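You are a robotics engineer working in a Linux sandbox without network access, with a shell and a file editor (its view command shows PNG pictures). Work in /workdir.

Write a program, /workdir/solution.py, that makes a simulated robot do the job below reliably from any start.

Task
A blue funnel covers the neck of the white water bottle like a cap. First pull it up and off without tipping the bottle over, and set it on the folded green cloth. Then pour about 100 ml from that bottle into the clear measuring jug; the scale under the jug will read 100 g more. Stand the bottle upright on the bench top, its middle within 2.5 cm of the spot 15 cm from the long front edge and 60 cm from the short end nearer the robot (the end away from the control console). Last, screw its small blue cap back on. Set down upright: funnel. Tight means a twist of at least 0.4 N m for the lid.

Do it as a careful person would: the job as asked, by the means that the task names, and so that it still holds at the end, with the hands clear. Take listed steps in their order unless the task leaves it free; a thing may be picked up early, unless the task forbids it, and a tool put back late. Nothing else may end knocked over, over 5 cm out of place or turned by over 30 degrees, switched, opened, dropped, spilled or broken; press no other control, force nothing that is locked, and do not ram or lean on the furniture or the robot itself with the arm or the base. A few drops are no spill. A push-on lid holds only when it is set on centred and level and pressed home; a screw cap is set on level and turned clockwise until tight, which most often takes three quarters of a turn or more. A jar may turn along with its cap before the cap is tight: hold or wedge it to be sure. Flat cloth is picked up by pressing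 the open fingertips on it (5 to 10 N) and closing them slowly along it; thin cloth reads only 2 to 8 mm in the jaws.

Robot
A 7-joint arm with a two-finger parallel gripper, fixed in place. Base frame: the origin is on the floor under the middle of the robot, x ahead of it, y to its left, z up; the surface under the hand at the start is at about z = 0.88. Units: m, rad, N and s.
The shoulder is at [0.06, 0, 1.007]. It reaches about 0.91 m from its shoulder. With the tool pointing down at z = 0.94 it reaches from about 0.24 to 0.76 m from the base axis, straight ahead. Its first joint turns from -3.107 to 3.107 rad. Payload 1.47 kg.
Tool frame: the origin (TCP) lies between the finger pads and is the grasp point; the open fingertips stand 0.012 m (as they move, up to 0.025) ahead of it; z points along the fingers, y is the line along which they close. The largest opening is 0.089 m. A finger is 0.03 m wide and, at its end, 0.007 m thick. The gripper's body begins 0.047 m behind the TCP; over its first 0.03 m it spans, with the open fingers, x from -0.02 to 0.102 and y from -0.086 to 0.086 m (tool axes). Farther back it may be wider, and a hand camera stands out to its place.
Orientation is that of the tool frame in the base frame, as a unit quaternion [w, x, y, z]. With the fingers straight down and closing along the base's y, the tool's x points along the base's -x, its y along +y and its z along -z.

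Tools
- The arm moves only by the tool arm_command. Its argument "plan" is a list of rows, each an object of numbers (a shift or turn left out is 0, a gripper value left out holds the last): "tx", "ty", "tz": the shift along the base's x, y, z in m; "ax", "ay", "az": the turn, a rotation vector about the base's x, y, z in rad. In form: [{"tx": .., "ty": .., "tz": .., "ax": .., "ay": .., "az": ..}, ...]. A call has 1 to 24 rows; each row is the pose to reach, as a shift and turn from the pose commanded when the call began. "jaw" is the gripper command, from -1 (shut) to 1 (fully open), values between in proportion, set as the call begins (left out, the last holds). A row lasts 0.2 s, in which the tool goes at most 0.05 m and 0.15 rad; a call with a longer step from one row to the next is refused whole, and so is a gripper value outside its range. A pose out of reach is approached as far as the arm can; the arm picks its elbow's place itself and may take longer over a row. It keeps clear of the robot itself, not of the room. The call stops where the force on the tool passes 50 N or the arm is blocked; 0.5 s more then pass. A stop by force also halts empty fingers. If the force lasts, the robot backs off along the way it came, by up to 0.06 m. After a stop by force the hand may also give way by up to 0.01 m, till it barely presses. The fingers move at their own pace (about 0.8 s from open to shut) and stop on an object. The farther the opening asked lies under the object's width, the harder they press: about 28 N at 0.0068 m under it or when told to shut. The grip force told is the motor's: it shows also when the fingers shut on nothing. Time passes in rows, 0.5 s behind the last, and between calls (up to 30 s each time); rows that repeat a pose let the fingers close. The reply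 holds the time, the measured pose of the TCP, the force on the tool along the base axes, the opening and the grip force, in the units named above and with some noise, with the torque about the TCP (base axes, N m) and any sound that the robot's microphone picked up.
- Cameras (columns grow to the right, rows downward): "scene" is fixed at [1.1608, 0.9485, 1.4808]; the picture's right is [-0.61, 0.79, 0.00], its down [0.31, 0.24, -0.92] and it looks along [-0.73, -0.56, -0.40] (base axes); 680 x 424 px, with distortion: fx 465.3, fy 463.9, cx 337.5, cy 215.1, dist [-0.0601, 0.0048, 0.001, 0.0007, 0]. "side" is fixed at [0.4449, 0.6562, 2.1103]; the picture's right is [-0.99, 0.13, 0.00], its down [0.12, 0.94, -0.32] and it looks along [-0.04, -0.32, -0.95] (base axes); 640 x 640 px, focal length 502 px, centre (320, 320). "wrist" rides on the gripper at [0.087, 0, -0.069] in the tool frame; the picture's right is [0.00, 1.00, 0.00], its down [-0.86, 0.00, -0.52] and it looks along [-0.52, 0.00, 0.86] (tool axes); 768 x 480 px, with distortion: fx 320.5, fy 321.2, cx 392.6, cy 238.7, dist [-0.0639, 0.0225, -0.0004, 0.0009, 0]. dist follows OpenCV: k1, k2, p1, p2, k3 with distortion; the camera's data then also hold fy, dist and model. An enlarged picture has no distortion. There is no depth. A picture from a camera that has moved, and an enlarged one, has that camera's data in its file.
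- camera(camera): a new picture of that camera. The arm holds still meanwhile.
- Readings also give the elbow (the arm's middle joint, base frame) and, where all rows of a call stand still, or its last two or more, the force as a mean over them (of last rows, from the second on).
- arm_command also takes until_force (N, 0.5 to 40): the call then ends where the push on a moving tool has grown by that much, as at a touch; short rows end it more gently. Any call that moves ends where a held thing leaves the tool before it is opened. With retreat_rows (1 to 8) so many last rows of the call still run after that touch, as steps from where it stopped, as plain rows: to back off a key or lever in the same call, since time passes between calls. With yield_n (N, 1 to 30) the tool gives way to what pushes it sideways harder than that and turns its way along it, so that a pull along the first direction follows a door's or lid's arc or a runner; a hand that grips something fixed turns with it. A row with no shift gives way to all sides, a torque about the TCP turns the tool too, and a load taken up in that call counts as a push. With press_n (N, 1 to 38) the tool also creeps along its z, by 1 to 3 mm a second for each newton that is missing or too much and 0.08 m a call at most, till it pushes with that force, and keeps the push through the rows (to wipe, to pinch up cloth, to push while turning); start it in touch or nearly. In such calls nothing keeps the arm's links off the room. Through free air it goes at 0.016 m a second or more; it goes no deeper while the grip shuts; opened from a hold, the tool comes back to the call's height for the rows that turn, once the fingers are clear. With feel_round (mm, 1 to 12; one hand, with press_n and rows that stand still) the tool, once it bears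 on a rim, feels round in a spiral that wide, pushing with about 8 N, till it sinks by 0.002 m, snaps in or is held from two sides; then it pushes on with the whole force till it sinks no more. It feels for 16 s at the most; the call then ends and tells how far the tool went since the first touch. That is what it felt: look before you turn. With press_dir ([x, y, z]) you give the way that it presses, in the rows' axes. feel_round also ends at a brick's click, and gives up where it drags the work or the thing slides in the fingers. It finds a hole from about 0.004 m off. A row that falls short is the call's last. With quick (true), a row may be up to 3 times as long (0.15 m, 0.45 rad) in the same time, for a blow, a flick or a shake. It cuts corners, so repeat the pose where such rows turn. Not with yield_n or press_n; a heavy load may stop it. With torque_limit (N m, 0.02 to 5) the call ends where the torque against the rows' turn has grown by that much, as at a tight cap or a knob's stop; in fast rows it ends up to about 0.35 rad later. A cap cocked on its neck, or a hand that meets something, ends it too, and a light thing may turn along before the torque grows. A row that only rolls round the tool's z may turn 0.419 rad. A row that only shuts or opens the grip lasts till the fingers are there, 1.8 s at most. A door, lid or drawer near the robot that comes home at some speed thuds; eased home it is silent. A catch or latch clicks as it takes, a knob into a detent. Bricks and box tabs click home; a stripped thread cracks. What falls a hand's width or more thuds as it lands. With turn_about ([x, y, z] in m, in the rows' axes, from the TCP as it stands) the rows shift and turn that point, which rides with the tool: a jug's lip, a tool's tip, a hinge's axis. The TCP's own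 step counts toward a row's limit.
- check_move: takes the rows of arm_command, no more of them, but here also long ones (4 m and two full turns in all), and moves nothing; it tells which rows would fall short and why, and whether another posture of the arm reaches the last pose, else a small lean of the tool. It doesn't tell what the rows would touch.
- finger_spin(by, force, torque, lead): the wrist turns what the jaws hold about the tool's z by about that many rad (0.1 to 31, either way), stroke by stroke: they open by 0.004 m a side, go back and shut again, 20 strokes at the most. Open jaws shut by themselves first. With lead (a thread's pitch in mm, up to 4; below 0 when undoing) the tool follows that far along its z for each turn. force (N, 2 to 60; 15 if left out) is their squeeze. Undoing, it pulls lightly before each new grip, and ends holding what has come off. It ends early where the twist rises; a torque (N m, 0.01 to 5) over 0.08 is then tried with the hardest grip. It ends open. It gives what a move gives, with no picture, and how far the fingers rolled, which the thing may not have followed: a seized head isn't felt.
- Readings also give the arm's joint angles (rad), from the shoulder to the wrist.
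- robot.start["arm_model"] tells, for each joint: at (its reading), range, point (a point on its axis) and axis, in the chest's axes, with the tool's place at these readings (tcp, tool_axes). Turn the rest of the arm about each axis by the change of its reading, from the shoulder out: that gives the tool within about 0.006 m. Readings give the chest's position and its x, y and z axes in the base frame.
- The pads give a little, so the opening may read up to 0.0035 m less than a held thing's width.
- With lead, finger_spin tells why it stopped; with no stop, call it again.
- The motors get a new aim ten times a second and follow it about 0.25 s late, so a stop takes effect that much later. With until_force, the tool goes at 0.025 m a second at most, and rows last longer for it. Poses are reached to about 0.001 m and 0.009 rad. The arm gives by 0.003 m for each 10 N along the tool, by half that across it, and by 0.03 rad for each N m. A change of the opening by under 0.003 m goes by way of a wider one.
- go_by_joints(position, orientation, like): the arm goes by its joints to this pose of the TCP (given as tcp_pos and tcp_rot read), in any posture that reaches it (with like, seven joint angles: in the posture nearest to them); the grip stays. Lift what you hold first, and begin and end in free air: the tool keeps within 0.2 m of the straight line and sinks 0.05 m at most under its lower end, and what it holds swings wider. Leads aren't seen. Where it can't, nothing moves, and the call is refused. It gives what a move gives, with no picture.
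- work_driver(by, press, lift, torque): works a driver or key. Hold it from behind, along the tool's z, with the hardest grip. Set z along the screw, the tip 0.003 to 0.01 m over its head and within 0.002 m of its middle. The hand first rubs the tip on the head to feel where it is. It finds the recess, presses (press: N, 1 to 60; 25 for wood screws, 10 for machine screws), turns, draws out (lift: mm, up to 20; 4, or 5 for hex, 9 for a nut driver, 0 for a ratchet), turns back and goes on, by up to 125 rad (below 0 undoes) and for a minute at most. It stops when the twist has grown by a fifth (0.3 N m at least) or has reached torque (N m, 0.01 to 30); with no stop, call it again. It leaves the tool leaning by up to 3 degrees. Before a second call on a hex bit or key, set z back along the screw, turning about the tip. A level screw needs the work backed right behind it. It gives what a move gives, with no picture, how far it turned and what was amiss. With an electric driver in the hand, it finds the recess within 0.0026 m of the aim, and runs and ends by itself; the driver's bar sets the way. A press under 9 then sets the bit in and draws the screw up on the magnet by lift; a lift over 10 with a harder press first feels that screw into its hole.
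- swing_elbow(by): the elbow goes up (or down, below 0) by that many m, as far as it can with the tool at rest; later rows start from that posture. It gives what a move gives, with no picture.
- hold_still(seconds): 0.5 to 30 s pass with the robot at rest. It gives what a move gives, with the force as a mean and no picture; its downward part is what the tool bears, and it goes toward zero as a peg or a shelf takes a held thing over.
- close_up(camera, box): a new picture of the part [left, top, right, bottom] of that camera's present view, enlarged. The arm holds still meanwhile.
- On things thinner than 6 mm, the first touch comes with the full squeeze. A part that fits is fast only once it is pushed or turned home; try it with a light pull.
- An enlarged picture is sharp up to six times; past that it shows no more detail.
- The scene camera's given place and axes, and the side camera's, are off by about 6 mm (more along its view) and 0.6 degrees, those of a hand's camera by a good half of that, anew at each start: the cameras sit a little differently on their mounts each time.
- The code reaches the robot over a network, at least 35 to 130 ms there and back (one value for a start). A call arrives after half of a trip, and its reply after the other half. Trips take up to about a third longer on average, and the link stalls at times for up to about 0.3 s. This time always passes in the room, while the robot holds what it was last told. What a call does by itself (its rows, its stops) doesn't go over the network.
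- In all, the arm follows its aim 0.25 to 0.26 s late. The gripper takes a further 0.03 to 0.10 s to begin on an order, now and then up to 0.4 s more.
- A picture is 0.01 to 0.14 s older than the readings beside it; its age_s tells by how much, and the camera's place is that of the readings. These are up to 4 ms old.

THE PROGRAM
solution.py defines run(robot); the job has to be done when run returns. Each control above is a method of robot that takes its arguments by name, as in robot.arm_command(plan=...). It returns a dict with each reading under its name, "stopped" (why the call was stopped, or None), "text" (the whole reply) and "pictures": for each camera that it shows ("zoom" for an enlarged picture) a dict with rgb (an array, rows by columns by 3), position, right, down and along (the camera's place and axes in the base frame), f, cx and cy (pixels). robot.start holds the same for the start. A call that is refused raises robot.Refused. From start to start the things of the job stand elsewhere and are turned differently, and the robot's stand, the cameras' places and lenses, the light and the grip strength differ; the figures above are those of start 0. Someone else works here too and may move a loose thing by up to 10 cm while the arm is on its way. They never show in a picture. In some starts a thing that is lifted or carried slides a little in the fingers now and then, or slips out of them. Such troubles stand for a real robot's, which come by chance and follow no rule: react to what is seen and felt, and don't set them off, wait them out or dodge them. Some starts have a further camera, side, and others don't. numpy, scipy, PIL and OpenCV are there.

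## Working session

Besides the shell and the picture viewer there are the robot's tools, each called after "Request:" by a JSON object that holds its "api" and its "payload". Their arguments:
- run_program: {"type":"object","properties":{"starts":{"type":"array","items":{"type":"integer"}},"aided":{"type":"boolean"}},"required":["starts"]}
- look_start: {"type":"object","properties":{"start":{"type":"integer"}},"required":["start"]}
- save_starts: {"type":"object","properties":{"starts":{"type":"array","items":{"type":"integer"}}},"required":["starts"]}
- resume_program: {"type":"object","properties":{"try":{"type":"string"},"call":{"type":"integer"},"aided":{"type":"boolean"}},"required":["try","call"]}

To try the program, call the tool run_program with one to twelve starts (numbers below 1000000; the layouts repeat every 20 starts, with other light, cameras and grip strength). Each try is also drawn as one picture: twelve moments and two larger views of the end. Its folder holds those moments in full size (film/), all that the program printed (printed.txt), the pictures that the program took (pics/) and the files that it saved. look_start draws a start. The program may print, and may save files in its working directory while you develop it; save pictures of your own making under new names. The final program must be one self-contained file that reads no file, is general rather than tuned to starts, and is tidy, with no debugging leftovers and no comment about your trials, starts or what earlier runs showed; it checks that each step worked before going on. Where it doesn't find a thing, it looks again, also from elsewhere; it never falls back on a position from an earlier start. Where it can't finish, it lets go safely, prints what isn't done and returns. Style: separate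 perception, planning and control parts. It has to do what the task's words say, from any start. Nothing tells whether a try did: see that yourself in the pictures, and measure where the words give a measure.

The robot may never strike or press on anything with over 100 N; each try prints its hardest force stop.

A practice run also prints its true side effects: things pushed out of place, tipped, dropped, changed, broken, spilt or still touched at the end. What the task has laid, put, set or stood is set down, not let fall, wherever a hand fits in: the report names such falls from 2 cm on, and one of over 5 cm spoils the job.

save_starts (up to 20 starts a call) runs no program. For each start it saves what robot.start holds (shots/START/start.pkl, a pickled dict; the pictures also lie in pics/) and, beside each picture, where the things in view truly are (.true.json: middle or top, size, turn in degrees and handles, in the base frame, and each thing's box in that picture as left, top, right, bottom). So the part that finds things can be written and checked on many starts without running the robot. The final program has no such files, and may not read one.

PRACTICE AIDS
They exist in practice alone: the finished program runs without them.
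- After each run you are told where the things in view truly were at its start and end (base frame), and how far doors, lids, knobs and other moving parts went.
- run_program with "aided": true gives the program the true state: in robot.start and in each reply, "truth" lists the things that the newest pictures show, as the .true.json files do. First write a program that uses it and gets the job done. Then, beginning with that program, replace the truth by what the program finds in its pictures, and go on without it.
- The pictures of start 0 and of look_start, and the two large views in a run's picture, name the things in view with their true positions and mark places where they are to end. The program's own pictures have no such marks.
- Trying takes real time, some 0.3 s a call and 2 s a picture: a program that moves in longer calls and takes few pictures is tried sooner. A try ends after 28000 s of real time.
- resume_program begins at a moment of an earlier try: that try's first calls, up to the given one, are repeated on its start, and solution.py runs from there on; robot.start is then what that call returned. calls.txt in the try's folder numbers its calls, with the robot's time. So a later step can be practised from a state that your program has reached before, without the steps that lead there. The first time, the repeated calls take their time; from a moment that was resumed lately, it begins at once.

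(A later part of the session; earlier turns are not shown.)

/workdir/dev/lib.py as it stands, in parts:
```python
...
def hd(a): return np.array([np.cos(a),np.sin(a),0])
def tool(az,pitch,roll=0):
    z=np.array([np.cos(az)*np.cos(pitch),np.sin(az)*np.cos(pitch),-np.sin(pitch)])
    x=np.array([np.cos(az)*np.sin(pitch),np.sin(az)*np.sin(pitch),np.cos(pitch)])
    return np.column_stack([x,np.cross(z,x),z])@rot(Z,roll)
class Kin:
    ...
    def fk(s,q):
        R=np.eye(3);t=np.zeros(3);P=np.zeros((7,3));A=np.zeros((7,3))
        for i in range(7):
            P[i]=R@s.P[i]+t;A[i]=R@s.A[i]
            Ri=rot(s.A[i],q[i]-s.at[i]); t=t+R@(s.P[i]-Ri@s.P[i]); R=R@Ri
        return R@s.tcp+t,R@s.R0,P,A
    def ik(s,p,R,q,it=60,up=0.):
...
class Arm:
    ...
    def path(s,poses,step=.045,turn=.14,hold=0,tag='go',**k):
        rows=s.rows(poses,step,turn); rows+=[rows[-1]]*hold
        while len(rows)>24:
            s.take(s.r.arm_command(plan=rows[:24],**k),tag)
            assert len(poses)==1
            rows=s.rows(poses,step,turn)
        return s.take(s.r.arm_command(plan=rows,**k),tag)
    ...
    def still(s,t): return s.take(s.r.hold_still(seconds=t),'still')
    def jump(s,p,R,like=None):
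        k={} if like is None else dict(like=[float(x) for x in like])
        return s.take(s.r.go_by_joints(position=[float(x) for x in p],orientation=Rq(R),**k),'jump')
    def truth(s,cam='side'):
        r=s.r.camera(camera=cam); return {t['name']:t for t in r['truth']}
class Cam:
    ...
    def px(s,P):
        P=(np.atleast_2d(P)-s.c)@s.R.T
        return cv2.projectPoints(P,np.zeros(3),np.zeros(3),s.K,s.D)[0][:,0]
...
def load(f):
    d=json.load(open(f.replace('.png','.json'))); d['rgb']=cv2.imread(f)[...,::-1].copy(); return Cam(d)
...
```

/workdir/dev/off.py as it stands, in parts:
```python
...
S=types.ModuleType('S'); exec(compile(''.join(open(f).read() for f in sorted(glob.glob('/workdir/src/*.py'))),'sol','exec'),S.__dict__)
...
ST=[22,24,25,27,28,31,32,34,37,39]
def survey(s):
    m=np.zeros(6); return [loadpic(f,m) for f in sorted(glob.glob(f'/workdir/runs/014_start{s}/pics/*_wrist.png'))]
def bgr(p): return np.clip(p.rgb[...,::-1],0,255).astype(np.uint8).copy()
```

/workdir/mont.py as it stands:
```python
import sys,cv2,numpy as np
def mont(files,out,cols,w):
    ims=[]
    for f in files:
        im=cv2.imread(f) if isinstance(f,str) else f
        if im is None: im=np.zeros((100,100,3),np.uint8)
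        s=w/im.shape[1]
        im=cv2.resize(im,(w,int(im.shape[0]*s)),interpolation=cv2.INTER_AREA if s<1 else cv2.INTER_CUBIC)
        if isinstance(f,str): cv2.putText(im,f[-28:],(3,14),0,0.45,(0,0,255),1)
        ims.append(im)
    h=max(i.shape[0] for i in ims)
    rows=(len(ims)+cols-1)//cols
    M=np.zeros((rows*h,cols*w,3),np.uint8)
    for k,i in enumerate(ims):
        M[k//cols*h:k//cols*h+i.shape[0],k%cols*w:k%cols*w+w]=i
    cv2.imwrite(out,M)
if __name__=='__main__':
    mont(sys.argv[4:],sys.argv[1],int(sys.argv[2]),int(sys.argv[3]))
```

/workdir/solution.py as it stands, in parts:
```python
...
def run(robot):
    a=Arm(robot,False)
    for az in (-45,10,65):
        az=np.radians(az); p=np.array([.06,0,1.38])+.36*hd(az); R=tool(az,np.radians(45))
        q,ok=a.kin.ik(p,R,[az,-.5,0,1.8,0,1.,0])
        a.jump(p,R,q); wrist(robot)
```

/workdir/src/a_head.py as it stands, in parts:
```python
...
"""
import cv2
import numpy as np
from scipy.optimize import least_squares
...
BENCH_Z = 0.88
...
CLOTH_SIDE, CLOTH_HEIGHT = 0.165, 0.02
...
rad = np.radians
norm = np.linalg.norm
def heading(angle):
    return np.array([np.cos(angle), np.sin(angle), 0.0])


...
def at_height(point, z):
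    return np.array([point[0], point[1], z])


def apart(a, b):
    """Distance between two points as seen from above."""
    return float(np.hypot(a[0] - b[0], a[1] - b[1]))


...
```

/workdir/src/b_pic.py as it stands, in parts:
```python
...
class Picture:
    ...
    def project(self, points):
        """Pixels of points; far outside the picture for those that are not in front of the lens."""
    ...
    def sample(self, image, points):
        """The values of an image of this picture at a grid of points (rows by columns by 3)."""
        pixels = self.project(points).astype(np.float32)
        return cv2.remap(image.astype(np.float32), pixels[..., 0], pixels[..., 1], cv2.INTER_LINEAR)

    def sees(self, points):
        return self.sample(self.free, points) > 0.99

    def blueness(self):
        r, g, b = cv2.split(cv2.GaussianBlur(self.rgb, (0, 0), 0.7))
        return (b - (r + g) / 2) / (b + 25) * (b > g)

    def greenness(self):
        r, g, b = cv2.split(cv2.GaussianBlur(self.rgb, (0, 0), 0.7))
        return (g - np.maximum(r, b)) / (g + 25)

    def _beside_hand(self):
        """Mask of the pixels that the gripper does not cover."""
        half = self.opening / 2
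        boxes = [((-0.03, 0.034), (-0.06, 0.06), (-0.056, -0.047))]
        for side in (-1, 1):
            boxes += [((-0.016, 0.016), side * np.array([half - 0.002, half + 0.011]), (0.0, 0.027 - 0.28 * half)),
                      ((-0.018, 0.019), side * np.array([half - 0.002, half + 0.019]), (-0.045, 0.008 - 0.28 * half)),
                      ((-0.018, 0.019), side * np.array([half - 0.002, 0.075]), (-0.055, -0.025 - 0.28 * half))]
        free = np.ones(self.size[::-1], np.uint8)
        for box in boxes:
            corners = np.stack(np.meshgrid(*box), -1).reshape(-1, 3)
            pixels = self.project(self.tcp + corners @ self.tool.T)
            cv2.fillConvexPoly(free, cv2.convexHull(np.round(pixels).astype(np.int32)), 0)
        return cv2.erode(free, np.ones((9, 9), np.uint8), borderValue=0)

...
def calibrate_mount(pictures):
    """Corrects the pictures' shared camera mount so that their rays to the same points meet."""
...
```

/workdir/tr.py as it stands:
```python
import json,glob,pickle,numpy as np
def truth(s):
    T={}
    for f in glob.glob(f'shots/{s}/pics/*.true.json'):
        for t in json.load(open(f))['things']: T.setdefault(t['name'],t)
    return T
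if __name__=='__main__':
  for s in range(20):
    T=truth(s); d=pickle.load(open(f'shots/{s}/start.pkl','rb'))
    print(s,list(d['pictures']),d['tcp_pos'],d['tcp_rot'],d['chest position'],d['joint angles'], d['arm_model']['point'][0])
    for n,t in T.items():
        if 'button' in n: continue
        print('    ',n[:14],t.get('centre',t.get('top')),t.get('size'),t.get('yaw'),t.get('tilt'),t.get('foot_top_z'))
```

View /workdir/v/a.png

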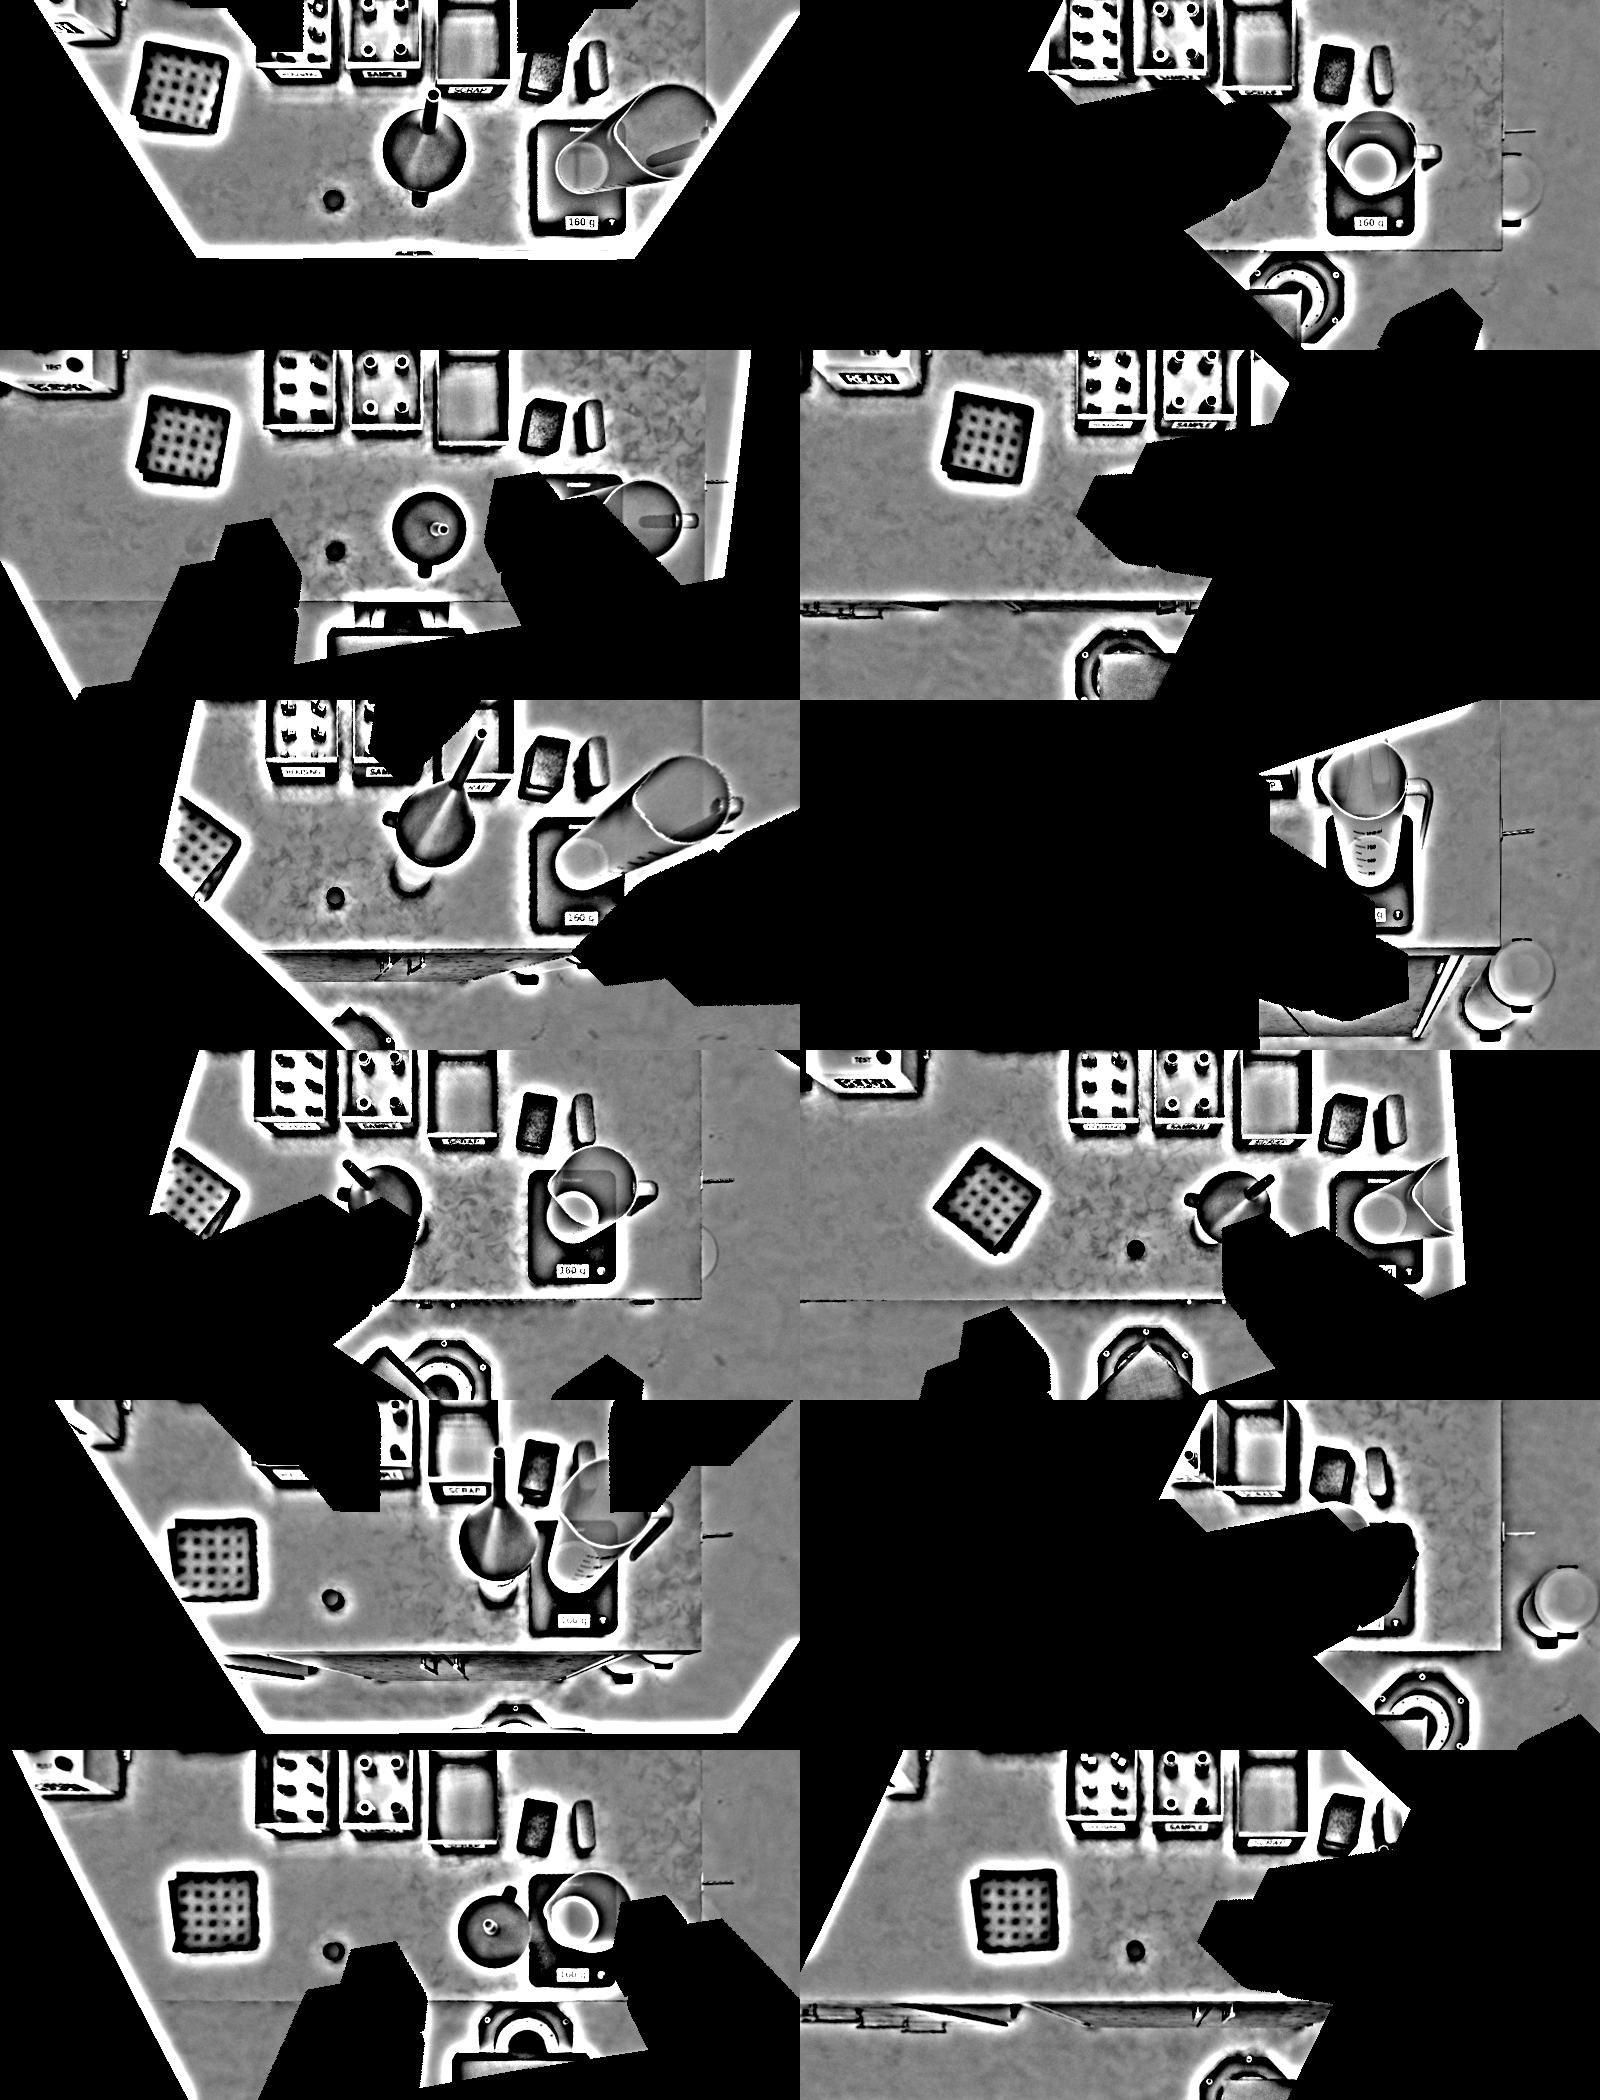

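```bash
cd /workdir; python3 - <<'E'
import re
s=open('src/b_pic.py').read()
s=s.replace('''        boxes = [((-0.03, 0.034), (-0.06, 0.06), (-0.056, -0.047))]
        for side in (-1, 1):
            boxes += [((-0.016, 0.016), side * np.array([half - 0.002, half + 0.011]), (0.0, 0.027 - 0.28 * half)),
                      ((-0.018, 0.019), side * np.array([half - 0.002, half + 0.019]), (-0.045, 0.008 - 0.28 * half)),
                      ((-0.018, 0.019), side * np.array([half - 0.002, 0.075]), (-0.055, -0.025 - 0.28 * half))]
''','''        tip = 0.027 - 0.28 * half
        boxes = [((-0.03, 0.034), (-0.06, 0.06), (-0.056, -0.047))]
        for side in (-1, 1):
            for out, front, back in ((0.009, 0.0, 0.025), (0.014, 0.02, 0.07), (0.024, 0.058, 0.075)):
                boxes.append(((-0.017, 0.017), (side * (half - 0.002), side * (half + out)), (tip - back, tip - front)))
''')
s=s.replace('''    def blueness(self):
        r, g, b = cv2.split(cv2.GaussianBlur(self.rgb, (0, 0), 0.7))
        return (b - (r + g) / 2) / (b + 25) * (b > g)

    def greenness(self):
        r, g, b = cv2.split(cv2.GaussianBlur(self.rgb, (0, 0), 0.7))
        return (g - np.maximum(r, b)) / (g + 25)
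''','''    @cached_property
    def blue(self):
        r, g, b = cv2.split(cv2.GaussianBlur(self.rgb, (0, 0), 0.7))
        return ((b - r > 0.2 * (b + 25)) & (b - g > 0.12 * (b + 25))).astype(np.uint8)

    @cached_property
    def green(self):
        r, g, b = cv2.split(cv2.GaussianBlur(self.rgb, (0, 0), 0.7))
        return (g - np.maximum(r, b) > 0.15 * (g + 25)).astype(np.uint8)
''')
open('src/b_pic.py','w').write(s)
s=open('src/a_head.py').read()
s=s.replace('import cv2\n','from functools import cached_property\n\nimport cv2\n')
open('src/a_head.py','w').write(s)
E
cat > src/c_things.py <<'E'
# ======================================================================================
# Perception: the things
# ======================================================================================

WORK_AREA = (np.array([0.3, 0.0, 0.0]), 0.95)


def level_grid(centre, z, xs, ys, angle=0.0):
    """Points on a level: xs along the angle by column, ys to its left by row."""
    return (at_height(centre, z) + xs[None, :, None] * heading(angle) + ys[:, None, None] * heading(angle + np.pi / 2))


def square_grid(area, z, step):
    centre, half = area
    steps = np.arange(-half, half, step)
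    return level_grid(centre, z, steps, steps)


def annulus(inner, outer):
    size = int(np.ceil(outer))
    distance = np.hypot(*np.mgrid[-size:size + 1, -size:size + 1])
    kernel = ((distance >= inner) & (distance <= outer)).astype(np.float32)
    return kernel / kernel.sum()


def peaks(score, least, spacing, count):
    """Rows and columns of the highest local maxima."""
    score = score.astype(np.float32)
    top = (score >= cv2.dilate(score, np.ones((spacing, spacing), np.uint8))) & (score > least)
    found = []
    for cell in sorted(zip(*np.nonzero(top)), key=lambda cell: -score[cell]):
        if len(found) < count and all(apart(cell, other) > spacing / 2 for other in found):
            found.append(cell)
    return found


def outline_gaps(place, rays, foot, profile):
    """By how much rays pass outside the outline of an upright round thing."""
    heights, radii = np.array(profile).T
    levels = np.union1d(heights, np.arange(heights[0], heights[-1], 0.002))
    reach = (foot[2] + levels - place[2])[None, :] / np.minimum(rays[:, 2:], -1e-3)
    across = place[:2] + reach[..., None] * rays[:, None, :2] - foot[:2]
    return (norm(across, axis=2) - np.interp(levels, heights, radii)).min(1)


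def blue_outline(picture):
    """Pixels on the border of the blue patches, leaving out where the hand cuts them."""
    border = picture.blue - cv2.erode(picture.blue, cv2.getStructuringElement(cv2.MORPH_CROSS, (3, 3)))
    return np.argwhere(border * picture.free > 0)[:, ::-1].astype(float)


def fit_round(pictures, foot, profile):
    """Fits a round blue thing to the outlines near foot; gives its foot and the share of outline points that agree."""
    radius = max(r for _, r in profile)
    views = [(p.place, p.rays(pixels)) for p in pictures for pixels in [blue_outline(p)] if len(pixels)]
    guess = np.array([foot[0], foot[1], 0.0])

    def gaps(x):
        return np.concatenate([outline_gaps(place, rays, at_height(x, foot[2]), profile) - x[2]
                               for place, rays in views] + [[3 * x[2]]])

    for gate in (0.45 * radius, 0.2 * radius):
        near = [np.abs(outline_gaps(place, rays, at_height(guess, foot[2]), profile)) < gate for place, rays in views]
        views = [(place, rays[keep][::1 + keep.sum() // 300]) for (place, rays), keep in zip(views, near) if keep.any()]
        if sum(len(rays) for _, rays in views) < 20:
            return foot, 0.0
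        guess = least_squares(gaps, guess, loss="cauchy", f_scale=0.001, x_scale=0.001).x
    return at_height(guess, foot[2]), float(np.mean(np.abs(gaps(guess)) < 0.002))


def find_round(pictures, profile, foot_z, area=WORK_AREA):
    """The foot of the upright round blue thing with this profile, or None."""
    radius = profile[0][1]
    step = radius / 5
    grid = square_grid(area, foot_z + 0.4 * min(profile[1][0], 0.016), step)
    seen = [picture.sees(grid) for picture in pictures]
    blue = sum(picture.sample(picture.blue, grid) * mask for picture, mask in zip(pictures, seen)).astype(np.float32)
    seen = sum(seen).astype(np.float32)
    clear = 5 + 0.008 / step
    inside, around = [cv2.filter2D(blue, -1, kernel) / np.maximum(cv2.filter2D(seen, -1, kernel), 0.7)
                      for kernel in (annulus(0, 4.5), annulus(clear, clear + 2))]
    best, best_score = None, 0.0
    for cell in peaks(inside - around, 0.5, 9, 4):
        foot, agreement = fit_round(pictures, at_height(grid[cell], foot_z), profile)
        score = agreement * (inside - around)[cell]
        if agreement > 0.6 and score > best_score:
            best, best_score = foot, score
    return best, best_score


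def find_cloth(pictures, area=WORK_AREA):
    """The middle of the top of the flat, square, evenly green patch, or None."""
    step = 0.004
    grid = square_grid(area, BENCH_Z + 0.7 * CLOTH_HEIGHT, step)
    seen = [picture.sees(grid) for picture in pictures]
    green = sum(picture.sample(picture.green, grid) * mask for picture, mask in zip(pictures, seen))
    shade = sum(picture.sample(picture.rgb[..., 1], grid) * mask for picture, mask in zip(pictures, seen))
    seen = np.maximum(sum(seen), 1)
    mask = cv2.morphologyEx((green / seen > 0.5).astype(np.uint8), cv2.MORPH_OPEN, np.ones((5, 5), np.uint8))
    count, labels = cv2.connectedComponents(mask)
    best, least_misfit = None, 1.0
    for label in range(1, count):
        patch = (labels == label).astype(np.uint8)
        middle, sides, _ = cv2.minAreaRect(grid[patch > 0][:, :2].astype(np.float32))
        core = (shade / seen)[cv2.erode(patch, np.ones((5, 5), np.uint8)) > 0]
        low, high = np.percentile(core, [5, 95])
        misfit = max(np.abs(np.array(sides) - CLOTH_SIDE).max() / 0.03,
                     (1 - patch.sum() * step ** 2 / np.prod(sides)) / 0.2, (1 - low / high) / 0.45)
        if DBG and min(sides)>.08: print('   cloth?',np.round(middle,2),np.round(sides,3),round(patch.sum() * step ** 2 / np.prod(sides),2),round(1-low/high,2),round(high))
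        if misfit < least_misfit:
            best, least_misfit = at_height(middle, BENCH_Z + CLOTH_HEIGHT), misfit
    return best


def edge_evidence(pictures, centre, angle, along, across):
    """For each offset across, how well the pictures show a straight edge along the angle at the bench's height."""
    grid = level_grid(centre, BENCH_Z, along, across, angle)
    total, weight = np.zeros(len(across)), np.zeros(len(across))
    for picture in pictures:
        shade = cv2.GaussianBlur(np.log(picture.sample(picture.grey, grid) + 10), (3, 5), 0)
        slope = np.gradient(shade, axis=0)
        steady = np.abs(cv2.blur(slope, (15, 1)))
        busiest = cv2.dilate(cv2.blur(np.abs(slope), (15, 1)), np.ones((5, 1), np.uint8))
        seen = cv2.erode(picture.sees(grid).astype(np.uint8), np.ones((5, 5), np.uint8))
        total += (steady / (busiest + 0.004) * seen).sum(1)
        weight += seen.sum(1)
    return total / (weight + 0.2 * len(along))


def main_direction(pictures):
    """The direction, up to quarter turns, in which most level lines run."""
    grid = square_grid(WORK_AREA, BENCH_Z, 0.004)
    votes = np.zeros(180)
    for picture in pictures:
        gy, gx = np.gradient(cv2.GaussianBlur(picture.sample(picture.grey, grid), (0, 0), 1.5))
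        seen = cv2.erode(picture.sees(grid).astype(np.uint8), np.ones((9, 9), np.uint8)) > 0
        votes += np.histogram(np.arctan2(gy, gx)[seen] % (np.pi / 2), 180, (0, np.pi / 2),
                              weights=np.minimum(np.hypot(gx, gy), 8)[seen])[0]
    votes = sum(np.roll(votes, shift) for shift in range(-3, 4))
    return (votes.argmax() + 0.5) * np.pi / 360


def find_bench(pictures, things):
    """The bench's corner at the near short end, the way along the front edge and the way inward; or None.

    The front edge runs between the robot and the things on the bench, and the short end lies beyond them.
    """
    things = np.array([at_height(thing, 0) for thing in things])
    quarters = main_direction(pictures) + np.arange(4) * np.pi / 2
    inward = max(quarters, key=lambda angle: (things @ heading(angle)).min())
    best = (0.0, None, None)
    for angle in inward - np.pi / 2 + rad(np.arange(-2, 2.1, 0.25)):
        span = things @ heading(angle)
        offsets = np.arange(0.12, (things @ heading(angle + np.pi / 2)).min() - 0.02, 0.002)
        if len(offsets) < 10:
            return None
        evidence = edge_evidence(pictures, np.zeros(3), angle, np.arange(span.min() - 0.1, span.max() + 0.1, 0.004), offsets)
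        best = max(best, (evidence.max(), angle, offsets[evidence.argmax()]), key=lambda entry: entry[0])
    front_evidence, angle, front = best
    if front_evidence < 0.3:
        return None
    inward, left = heading(angle + np.pi / 2), -heading(angle)
    offsets = np.arange(-1.0, 1.0, 0.002)
    evidence = edge_evidence(pictures, front * inward, angle + np.pi / 2, np.arange(0.01, 0.45, 0.004), offsets)
    span = things @ left
    evidence[(offsets > span.min() - 0.08) & (offsets < span.max() + 0.08)] = 0
    end = offsets[evidence.argmax()]
    if DBG: print('   bench',round(front_evidence,2),round(evidence.max(),2),'second',round(evidence[np.abs(offsets-end)>.015].max(),2))
    if evidence.max() < 0.25:
        return None
    return at_height(front * inward + end * left, BENCH_Z), left * np.sign(span.mean() - end), inward


DBG=False
E
cat > dev/t13.py <<'E'
from off import *
S.DBG=True
for s in ST:
    P=survey(s); S.calibrate_mount(P); T=truth(s%20); t=time.time()
    f,fs=S.find_round(P,S.FUNNEL_PROFILE,1.007); c,cs=S.find_round(P,S.CAP_PROFILE,.88); cl=S.find_cloth(P)
    e=lambda x,n: None if x is None else np.round((x[:2]-T[n]['centre'][:2])*1000,1)
    B=T['bench top']; a=np.radians(B['yaw']+90); v=S.heading(a); u=S.heading(a+np.pi/2); G=np.array(B['top'])-.36*u-.07*v
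    b=S.find_bench(P,[f,c,cl,T['measuring jug']['centre']])
    print(s,e(f,'funnel'),round(fs,2),e(c,'lid'),round(cs,2),e(cl,'folded cleaning cloth'),None if b is None else np.round((b[0]+.6*b[1]+.15*b[2]-G)*1000,1),round(time.time()-t,1))
E
python3 dev/t13.py
```

```text
   cloth? [0.11 0.6 ] [0.156 0.161] 0.95 0.13 121
   cloth? [0.54 0.82] [0.161 0.181] 0.88 0.58 164Traceback (most recent call last):
  File "/workdir/dev/t13.py", line 8, in <module>
    b=S.find_bench(P,[f,c,cl,T['measuring jug']['centre']])
  File "sol", line 378, in find_bench
  File "sol", line 62, in at_height
TypeError: 'NoneType' object is not subscriptable
```

```bash
cd /workdir; sed -i "s/S.find_bench(P,\[f,c,cl,T\['measuring jug'\]\['centre'\]\])/S.find_bench(P,[x for x in [f,c,cl,T['measuring jug']['centre']] if x is not None])/" dev/t13.py; python3 dev/t13.py
```

```text
   cloth? [0.11 0.6 ] [0.156 0.161] 0.95 0.13 121
   cloth? [0.54 0.82] [0.161 0.181] 0.88 0.58 164
   bench 0.6 0.51 second 0.44
22 None 0.0 [2.9 2.5] 0.87 [ 6. -3.] [-114.5  119.7    0. ] 2.0
   cloth? [0.87 0.41] [0.196 0.152] 0.88 0.57 168
   cloth? [0.59 0.47] [0.164 0.167] 0.95 0.16 127
   bench 0.73 0.48 second 0.36
24 [ 7.6 -4. ] 0.6 [0.2 1. ] 0.82 [-1.  -0.8] [ 0. -8.  0.] 1.7
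   cloth? [0.91 0.35] [0.16 0.18] 0.93 0.63 168
   cloth? [0.55 0.5 ] [0.162 0.165] 0.95 0.18 123
   bench 0.84 0.47 second 0.42
25 [-7.4 -7.5] 0.71 [-0.7 -1.1] 0.98 [-4.5 -3.8] [ 0. -2.  0.] 2.2
   cloth? [0.16 0.65] [0.156 0.167] 0.94 0.2 127
   cloth? [0.47 0.9 ] [0.158 0.184] 0.74 0.53 167
   bench 0.8 0.58 second 0.37
27 [ 8.6 -7.3] 0.65 [1.4 0.7] 1.0 [ 3.6 -4.9] [ 4.3 -0.6  0. ] 2.7
   cloth? [0.91 0.56] [0.196 0.156] 0.89 0.6 158
   cloth? [0.51 0.64] [0.165 0.163] 0.96 0.15 117
   bench 0.78 0.57 second 0.44Traceback (most recent call last):
  File "/workdir/dev/t13.py", line 9, in <module>
    print(s,e(f,'funnel'),round(fs,2),e(c,'lid'),round(cs,2),e(cl,'folded cleaning cloth'),None if b is None else np.round((b[0]+.6*b[1]+.15*b[2]-G)*1000,1),round(time.time()-t,1))
                                      ~^^^^^^^^^
  File "/workdir/dev/t13.py", line 6, in <lambda>
    e=lambda x,n: None if x is None else np.round((x[:2]-T[n]['centre'][:2])*1000,1)
                                                         ~^^^
KeyError: 'lid'
```

```bash
cd /workdir; python3 - <<'E'
s=open('src/c_things.py').read()
s=s.replace('''    total, weight = np.zeros(len(across)), np.zeros(len(across))
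''','''    total, views = np.zeros(grid.shape[:2]), np.zeros(grid.shape[:2])
''').replace('''        total += (steady / (busiest + 0.004) * seen).sum(1)
        weight += seen.sum(1)
    return total / (weight + 0.2 * len(along))
''','''        total += steady / (busiest + 0.003) * seen
        views += seen
    return np.exp(np.log((total + 0.05) / (views + 0.25)).mean(1))
''')
open('src/c_things.py','w').write(s)
s=open('tr.py').read()
s=s.replace("    return T\n","""    B=T['bench top']; a=np.radians(B['yaw']+90); v=np.array([np.cos(a),np.sin(a),0]); u=np.array([-v[1],v[0],0]); O=np.array(B['top'])-.96*u-.22*v
    T['frame']=(O,u,v); T.setdefault('lid',{'centre':O+.73*u+.1*v})
    return T
""",1)
open('tr.py','w').write(s)
E
sed -i "s/e(f,'funnel')/e(f,'rinse water bottle')/" dev/t13.py; python3 dev/t13.py | grep -v cloth
```

```text
   bench 0.62 0.49 second 0.42
22 None 0.0 [2.9 2.5] 0.87 [ 6. -3.] [-114.5  119.7    0. ] 1.9
   bench 0.73 0.51 second 0.36
24 [-2.4 -3. ] 0.6 [0.2 1. ] 0.82 [-1.  -0.8] [ 0. -8.  0.] 1.8
   bench 0.84 0.5 second 0.39
25 [ 0.6 -1.5] 0.71 [-0.7 -1.1] 0.98 [-4.5 -3.8] [ 0. -2.  0.] 1.9
   bench 0.8 0.62 second 0.36
27 [2.6 1.7] 0.65 [1.4 0.7] 1.0 [ 3.6 -4.9] [ 4.3 -0.6  0. ] 2.1
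   bench 0.79 0.6 second 0.41
28 [1.3 2.1] 0.7 [0.8 1.5] 0.84 [-2.6 -4.8] [2. 2. 0.] 1.6
   bench 0.62 0.47 second 0.37
31 [ 0.5 -0.3] 0.79 [-0.9  1.4] 0.98 [ 3.8 -3.3] [ 6.1 -2.3  0. ] 1.7
   bench 0.68 0.55 second 0.35
32 [0.3 0.3] 0.7 [-0.4  3.1] 0.76 [-7.2  2.2] [-0.6  1.5  0. ] 2.2
   bench 0.74 0.7 second 0.38
34 [-0.7 -1.5] 0.76 [-1.7 -1.1] 1.0 [ -5.4 -11.2] [0. 0. 0.] 1.4
   bench 0.57 0.49 second 0.38
37 None 0.0 [ 3.2 -4.4] 0.8 [-2.4 -5.8] [ 0.1 -3.1  0. ] 1.7
   bench 0.75 0.5 second 0.39
39 None 0.0 [ 2.4 -1.4] 0.85 [-2.4 -4. ] [ 1.2 -5.5  0. ] 1.6
```

```bash
cd /workdir; cat > dev/t14.py <<'E'
from off import *
ims=[]
for s in (22,37,39):
    P=survey(s); S.calibrate_mount(P); T=truth(s%20)
    c=S.at_height(T['rinse water bottle']['centre'],1.007)
    print(S.fit_round(P,c,S.FUNNEL_PROFILE),c)
    for p in P:
        im=bgr(p); o=S.blue_outline(p).astype(int); im[o[:,1],o[:,0]]=(0,0,255)
        for h,r in S.FUNNEL_PROFILE:
            for q in p.project(c+S.UP*h+r*np.array([S.heading(a) for a in np.arange(0,6.28,.3)])): cv2.circle(im,tuple(q.astype(int)),1,(0,255,255),-1)
        u,v=np.clip(p.project(c).astype(int),[100,100],[668,380]); ims.append(im[v-100:v+100,u-100:u+100])
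mont(ims,'/workdir/v/a.png',4,300)
E
python3 dev/t14.py
```

```text
(array([0.5365, 0.2194, 1.007 ]), 0.47674418604651164) [0.532 0.222 1.007]
(array([0.5168, 0.1336, 1.007 ]), 0.4134328358208955) [0.518 0.132 1.007]
(array([0.5723, 0.1462, 1.007 ]), 0.4394736842105263) [0.57  0.146 1.007]
```

View /workdir/v/a.png

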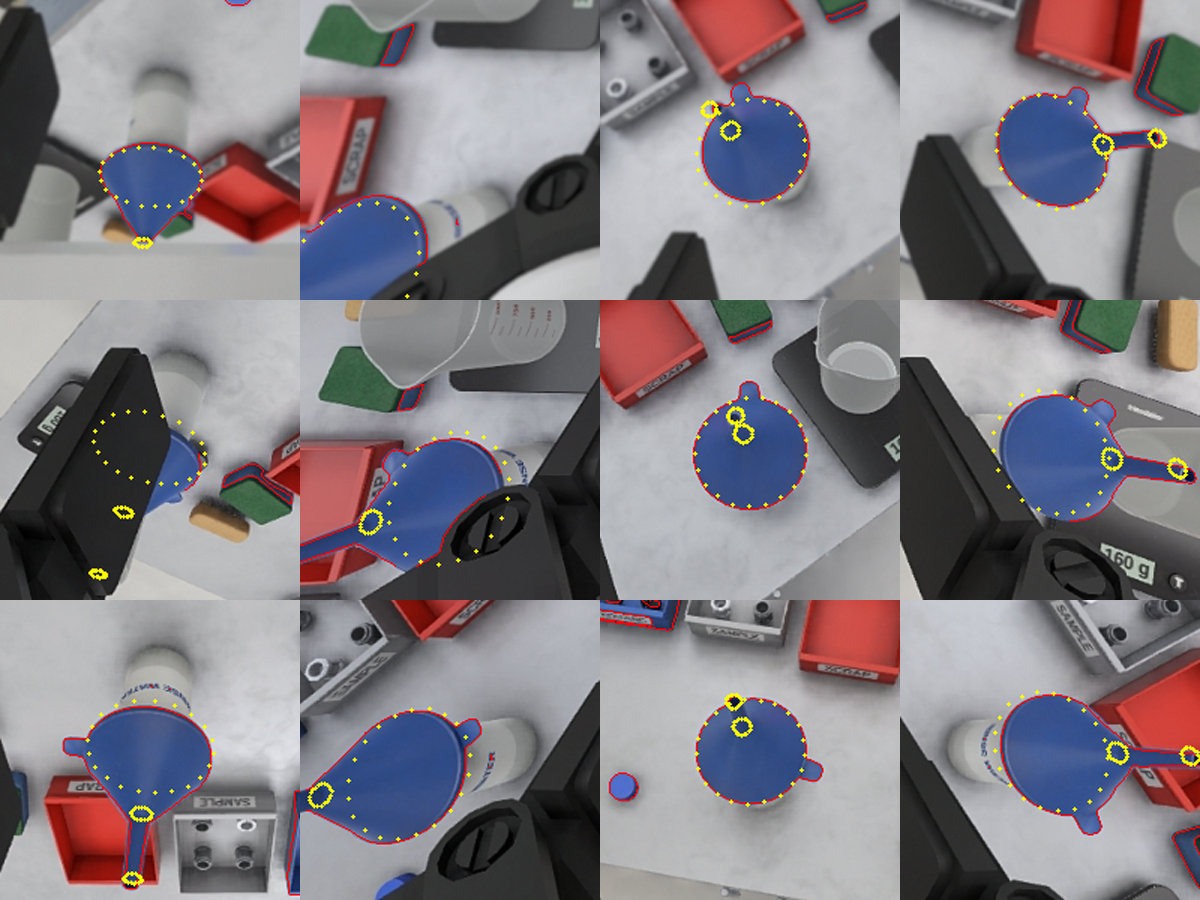

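```bash
cd /workdir; cat > dev/t14.py <<'E'
from off import *
from scipy.optimize import least_squares
for s in ST:
    P=survey(s); S.calibrate_mount(P); T=truth(s%20)
    c=S.at_height(T['rinse water bottle']['centre'],1.007)
    V=[]
    for p in P:
        o=S.blue_outline(p)
        if len(o):
            r=p.rays(o); k=np.abs(S.outline_gaps(p.place,r,c,S.FUNNEL_PROFILE))<.01
            if k.any(): V.append((p.place,r[k]))
    def f(x): return np.concatenate([S.outline_gaps(pl,r,x[:3],[(0,x[3]),(x[4],x[5]),(.125,x[6])]) for pl,r in V])
    x=least_squares(f,np.r_[c,.0575,.07,.008,.006],loss='cauchy',f_scale=.001,x_scale=.001).x
    print(s,T['funnel']['foot_top_z'],T['funnel']['size'],(x[:3]-c)*1000,x[3:],np.mean(np.abs(f(x))<.002).round(2))
E
python3 dev/t14.py
```

```text
22 [1.007, 1.132] [0.135, 0.115, 0.125] [ 6.8295 -0.0733 -9.0604] [0.0576 0.072  0.007  0.0044] 0.88
24 [1.007, 1.132] [0.135, 0.115, 0.125] [-2.5755 -1.3727 18.3552] [0.0559 0.0886 0.0075 0.0037] 0.94
25 [1.007, 1.132] [0.135, 0.115, 0.125] [-0.6712 -0.7132  5.0226] [0.0571 0.0673 0.0078 0.0046] 0.93
27 [1.007, 1.132] [0.135, 0.115, 0.125] [0.4868 0.5816 5.3426] [0.0577 0.0683 0.007  0.004 ] 0.94
28 [1.007, 1.132] [0.135, 0.115, 0.125] [-0.022   0.8955  4.4149] [0.057  0.0674 0.0079 0.0047] 0.87
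31 [1.007, 1.132] [0.135, 0.115, 0.125] [ 0.5211 -0.3025 -0.9856] [0.058  0.0674 0.0087 0.0046] 0.9
32 [1.007, 1.132] [0.135, 0.115, 0.125] [ 1.2037  0.0706 -4.0245] [0.0576 0.0695 0.0086 0.0048] 0.86
34 [1.007, 1.132] [0.135, 0.115, 0.125] [-1.1779 -1.5418  2.7559] [0.0572 0.0662 0.0078 0.0044] 0.93
37 [1.007, 1.132] [0.135, 0.115, 0.125] [-4.3676 -0.8119 15.58  ] [0.0568 0.0646 0.0073 0.0046] 0.91
39 [1.007, 1.132] [0.135, 0.115, 0.125] [-1.0303 -1.7474  8.6064] [0.0573 0.0704 0.0068 0.0037] 0.94
```

```bash
cd /workdir; cat > solution.py <<'E'
import sys; sys.path.insert(0,'/workdir/dev')
from lib import *
def run(robot):
    a=Arm(robot,False); L=[]; T={}
    def shot(tag):
        a.still(.5); r=robot.camera(camera='wrist'); L.append((tag,r))
        for t in r['truth']: T.setdefault(t['name'],t)
        return Cam(r['pictures']['wrist'])
    L.append(('start',robot.start))
    for az in (-45,10,65):
        az=np.radians(az); p=np.array([.06,0,1.38])+.36*hd(az); R=tool(az,np.radians(45))
        q,ok=a.kin.ik(p,R,[az,-.5,0,1.8,0,1.,0])
        a.jump(p,R,q); shot('survey')
    az=np.radians(10)
    for yaw in (-90,90,170):
        p=np.array([.06,0,1.28])+.42*hd(az); R=tool(az,np.radians(80),np.radians(yaw))
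        q,ok=a.kin.ik(p,R,[az,-.3,0,1.8,0,1.5,np.radians(yaw)])
        a.jump(p,R,q); shot('roll')
    B=T['bench top']; v=hd(np.radians(B['yaw']+90)); u=np.cross(Z,v); O=np.array(B['top'])-.96*u-.22*v
    J=O+.26*u+.158*v+.163*Z; D=O+.26*u+.054*v+.018*Z
    az=np.arctan2(J[1],J[0]-.06)
    for da,pitch in((0,60),(25,45)):
        R=tool(az+np.radians(da),np.radians(pitch)); p=J-.24*R[:,2]
        q,ok=a.kin.ik(p,R,[az,-.3,0,1.8,0,1.,0])
        if not ok: print('noik',da); continue
        a.jump(p,R,q); c=shot('jug')
        uu,vv=c.px(D)[0]; L.append(('zoom',robot.close_up(camera='wrist',box=[int(uu-64),int(vv-40),int(uu+64),int(vv+40)])))
    pickle.dump((L,T),open('data.pkl','wb'))
E
python3 - <<'E'
import sys; sys.path.insert(0,'/workdir/dev')
from lib import *
k=Kin(pickle.load(open('/workdir/shots/0/start.pkl','rb')))
p,R,P,A=k.fk(np.zeros(7)); print(p,R,P,A,sep='\n')
az=0.17
for yaw in (-90,90,170):
    p=np.array([.06,0,1.28])+.42*hd(az); R=tool(az,np.radians(80),np.radians(yaw))
    print(k.ik(p,R,[az,-.3,0,1.8,0,1.5,np.radians(yaw)]))
E
```

```text
[-0.0412  0.0002  1.8894]
[[-1.      0.     -0.    ]
 [-0.     -1.     -0.0001]
 [-0.     -0.0001  1.    ]]
[[ 0.0599  0.0002  1.0071]
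 [ 0.0599  0.0002  1.0071]
 [ 0.0599  0.0002  1.3001]
 [ 0.1123  0.0002  1.3001]
 [ 0.0349  0.0002  1.6427]
 [ 0.0349  0.0002  1.6427]
 [-0.0412  0.0002  1.7396]]
[[ 0.      0.      1.    ]
 [-0.      1.      0.    ]
 [-0.      0.      1.    ]
 [-0.0001  1.      0.    ]
 [-0.     -0.0001  1.    ]
 [-0.0001  1.      0.0001]
 [-0.     -0.0001  1.    ]]
(array([ 0.1698, -0.1178, -0.0005,  1.2858,  0.    ,  1.7991, -1.5713]), np.True_)
(array([ 0.1698, -0.1179, -0.0005,  1.2858,  0.    ,  1.7991,  1.5703]), np.True_)
(array([ 0.1698, -0.1178, -0.0005,  1.2857,  0.    ,  1.7991,  2.9666]), np.True_)
```

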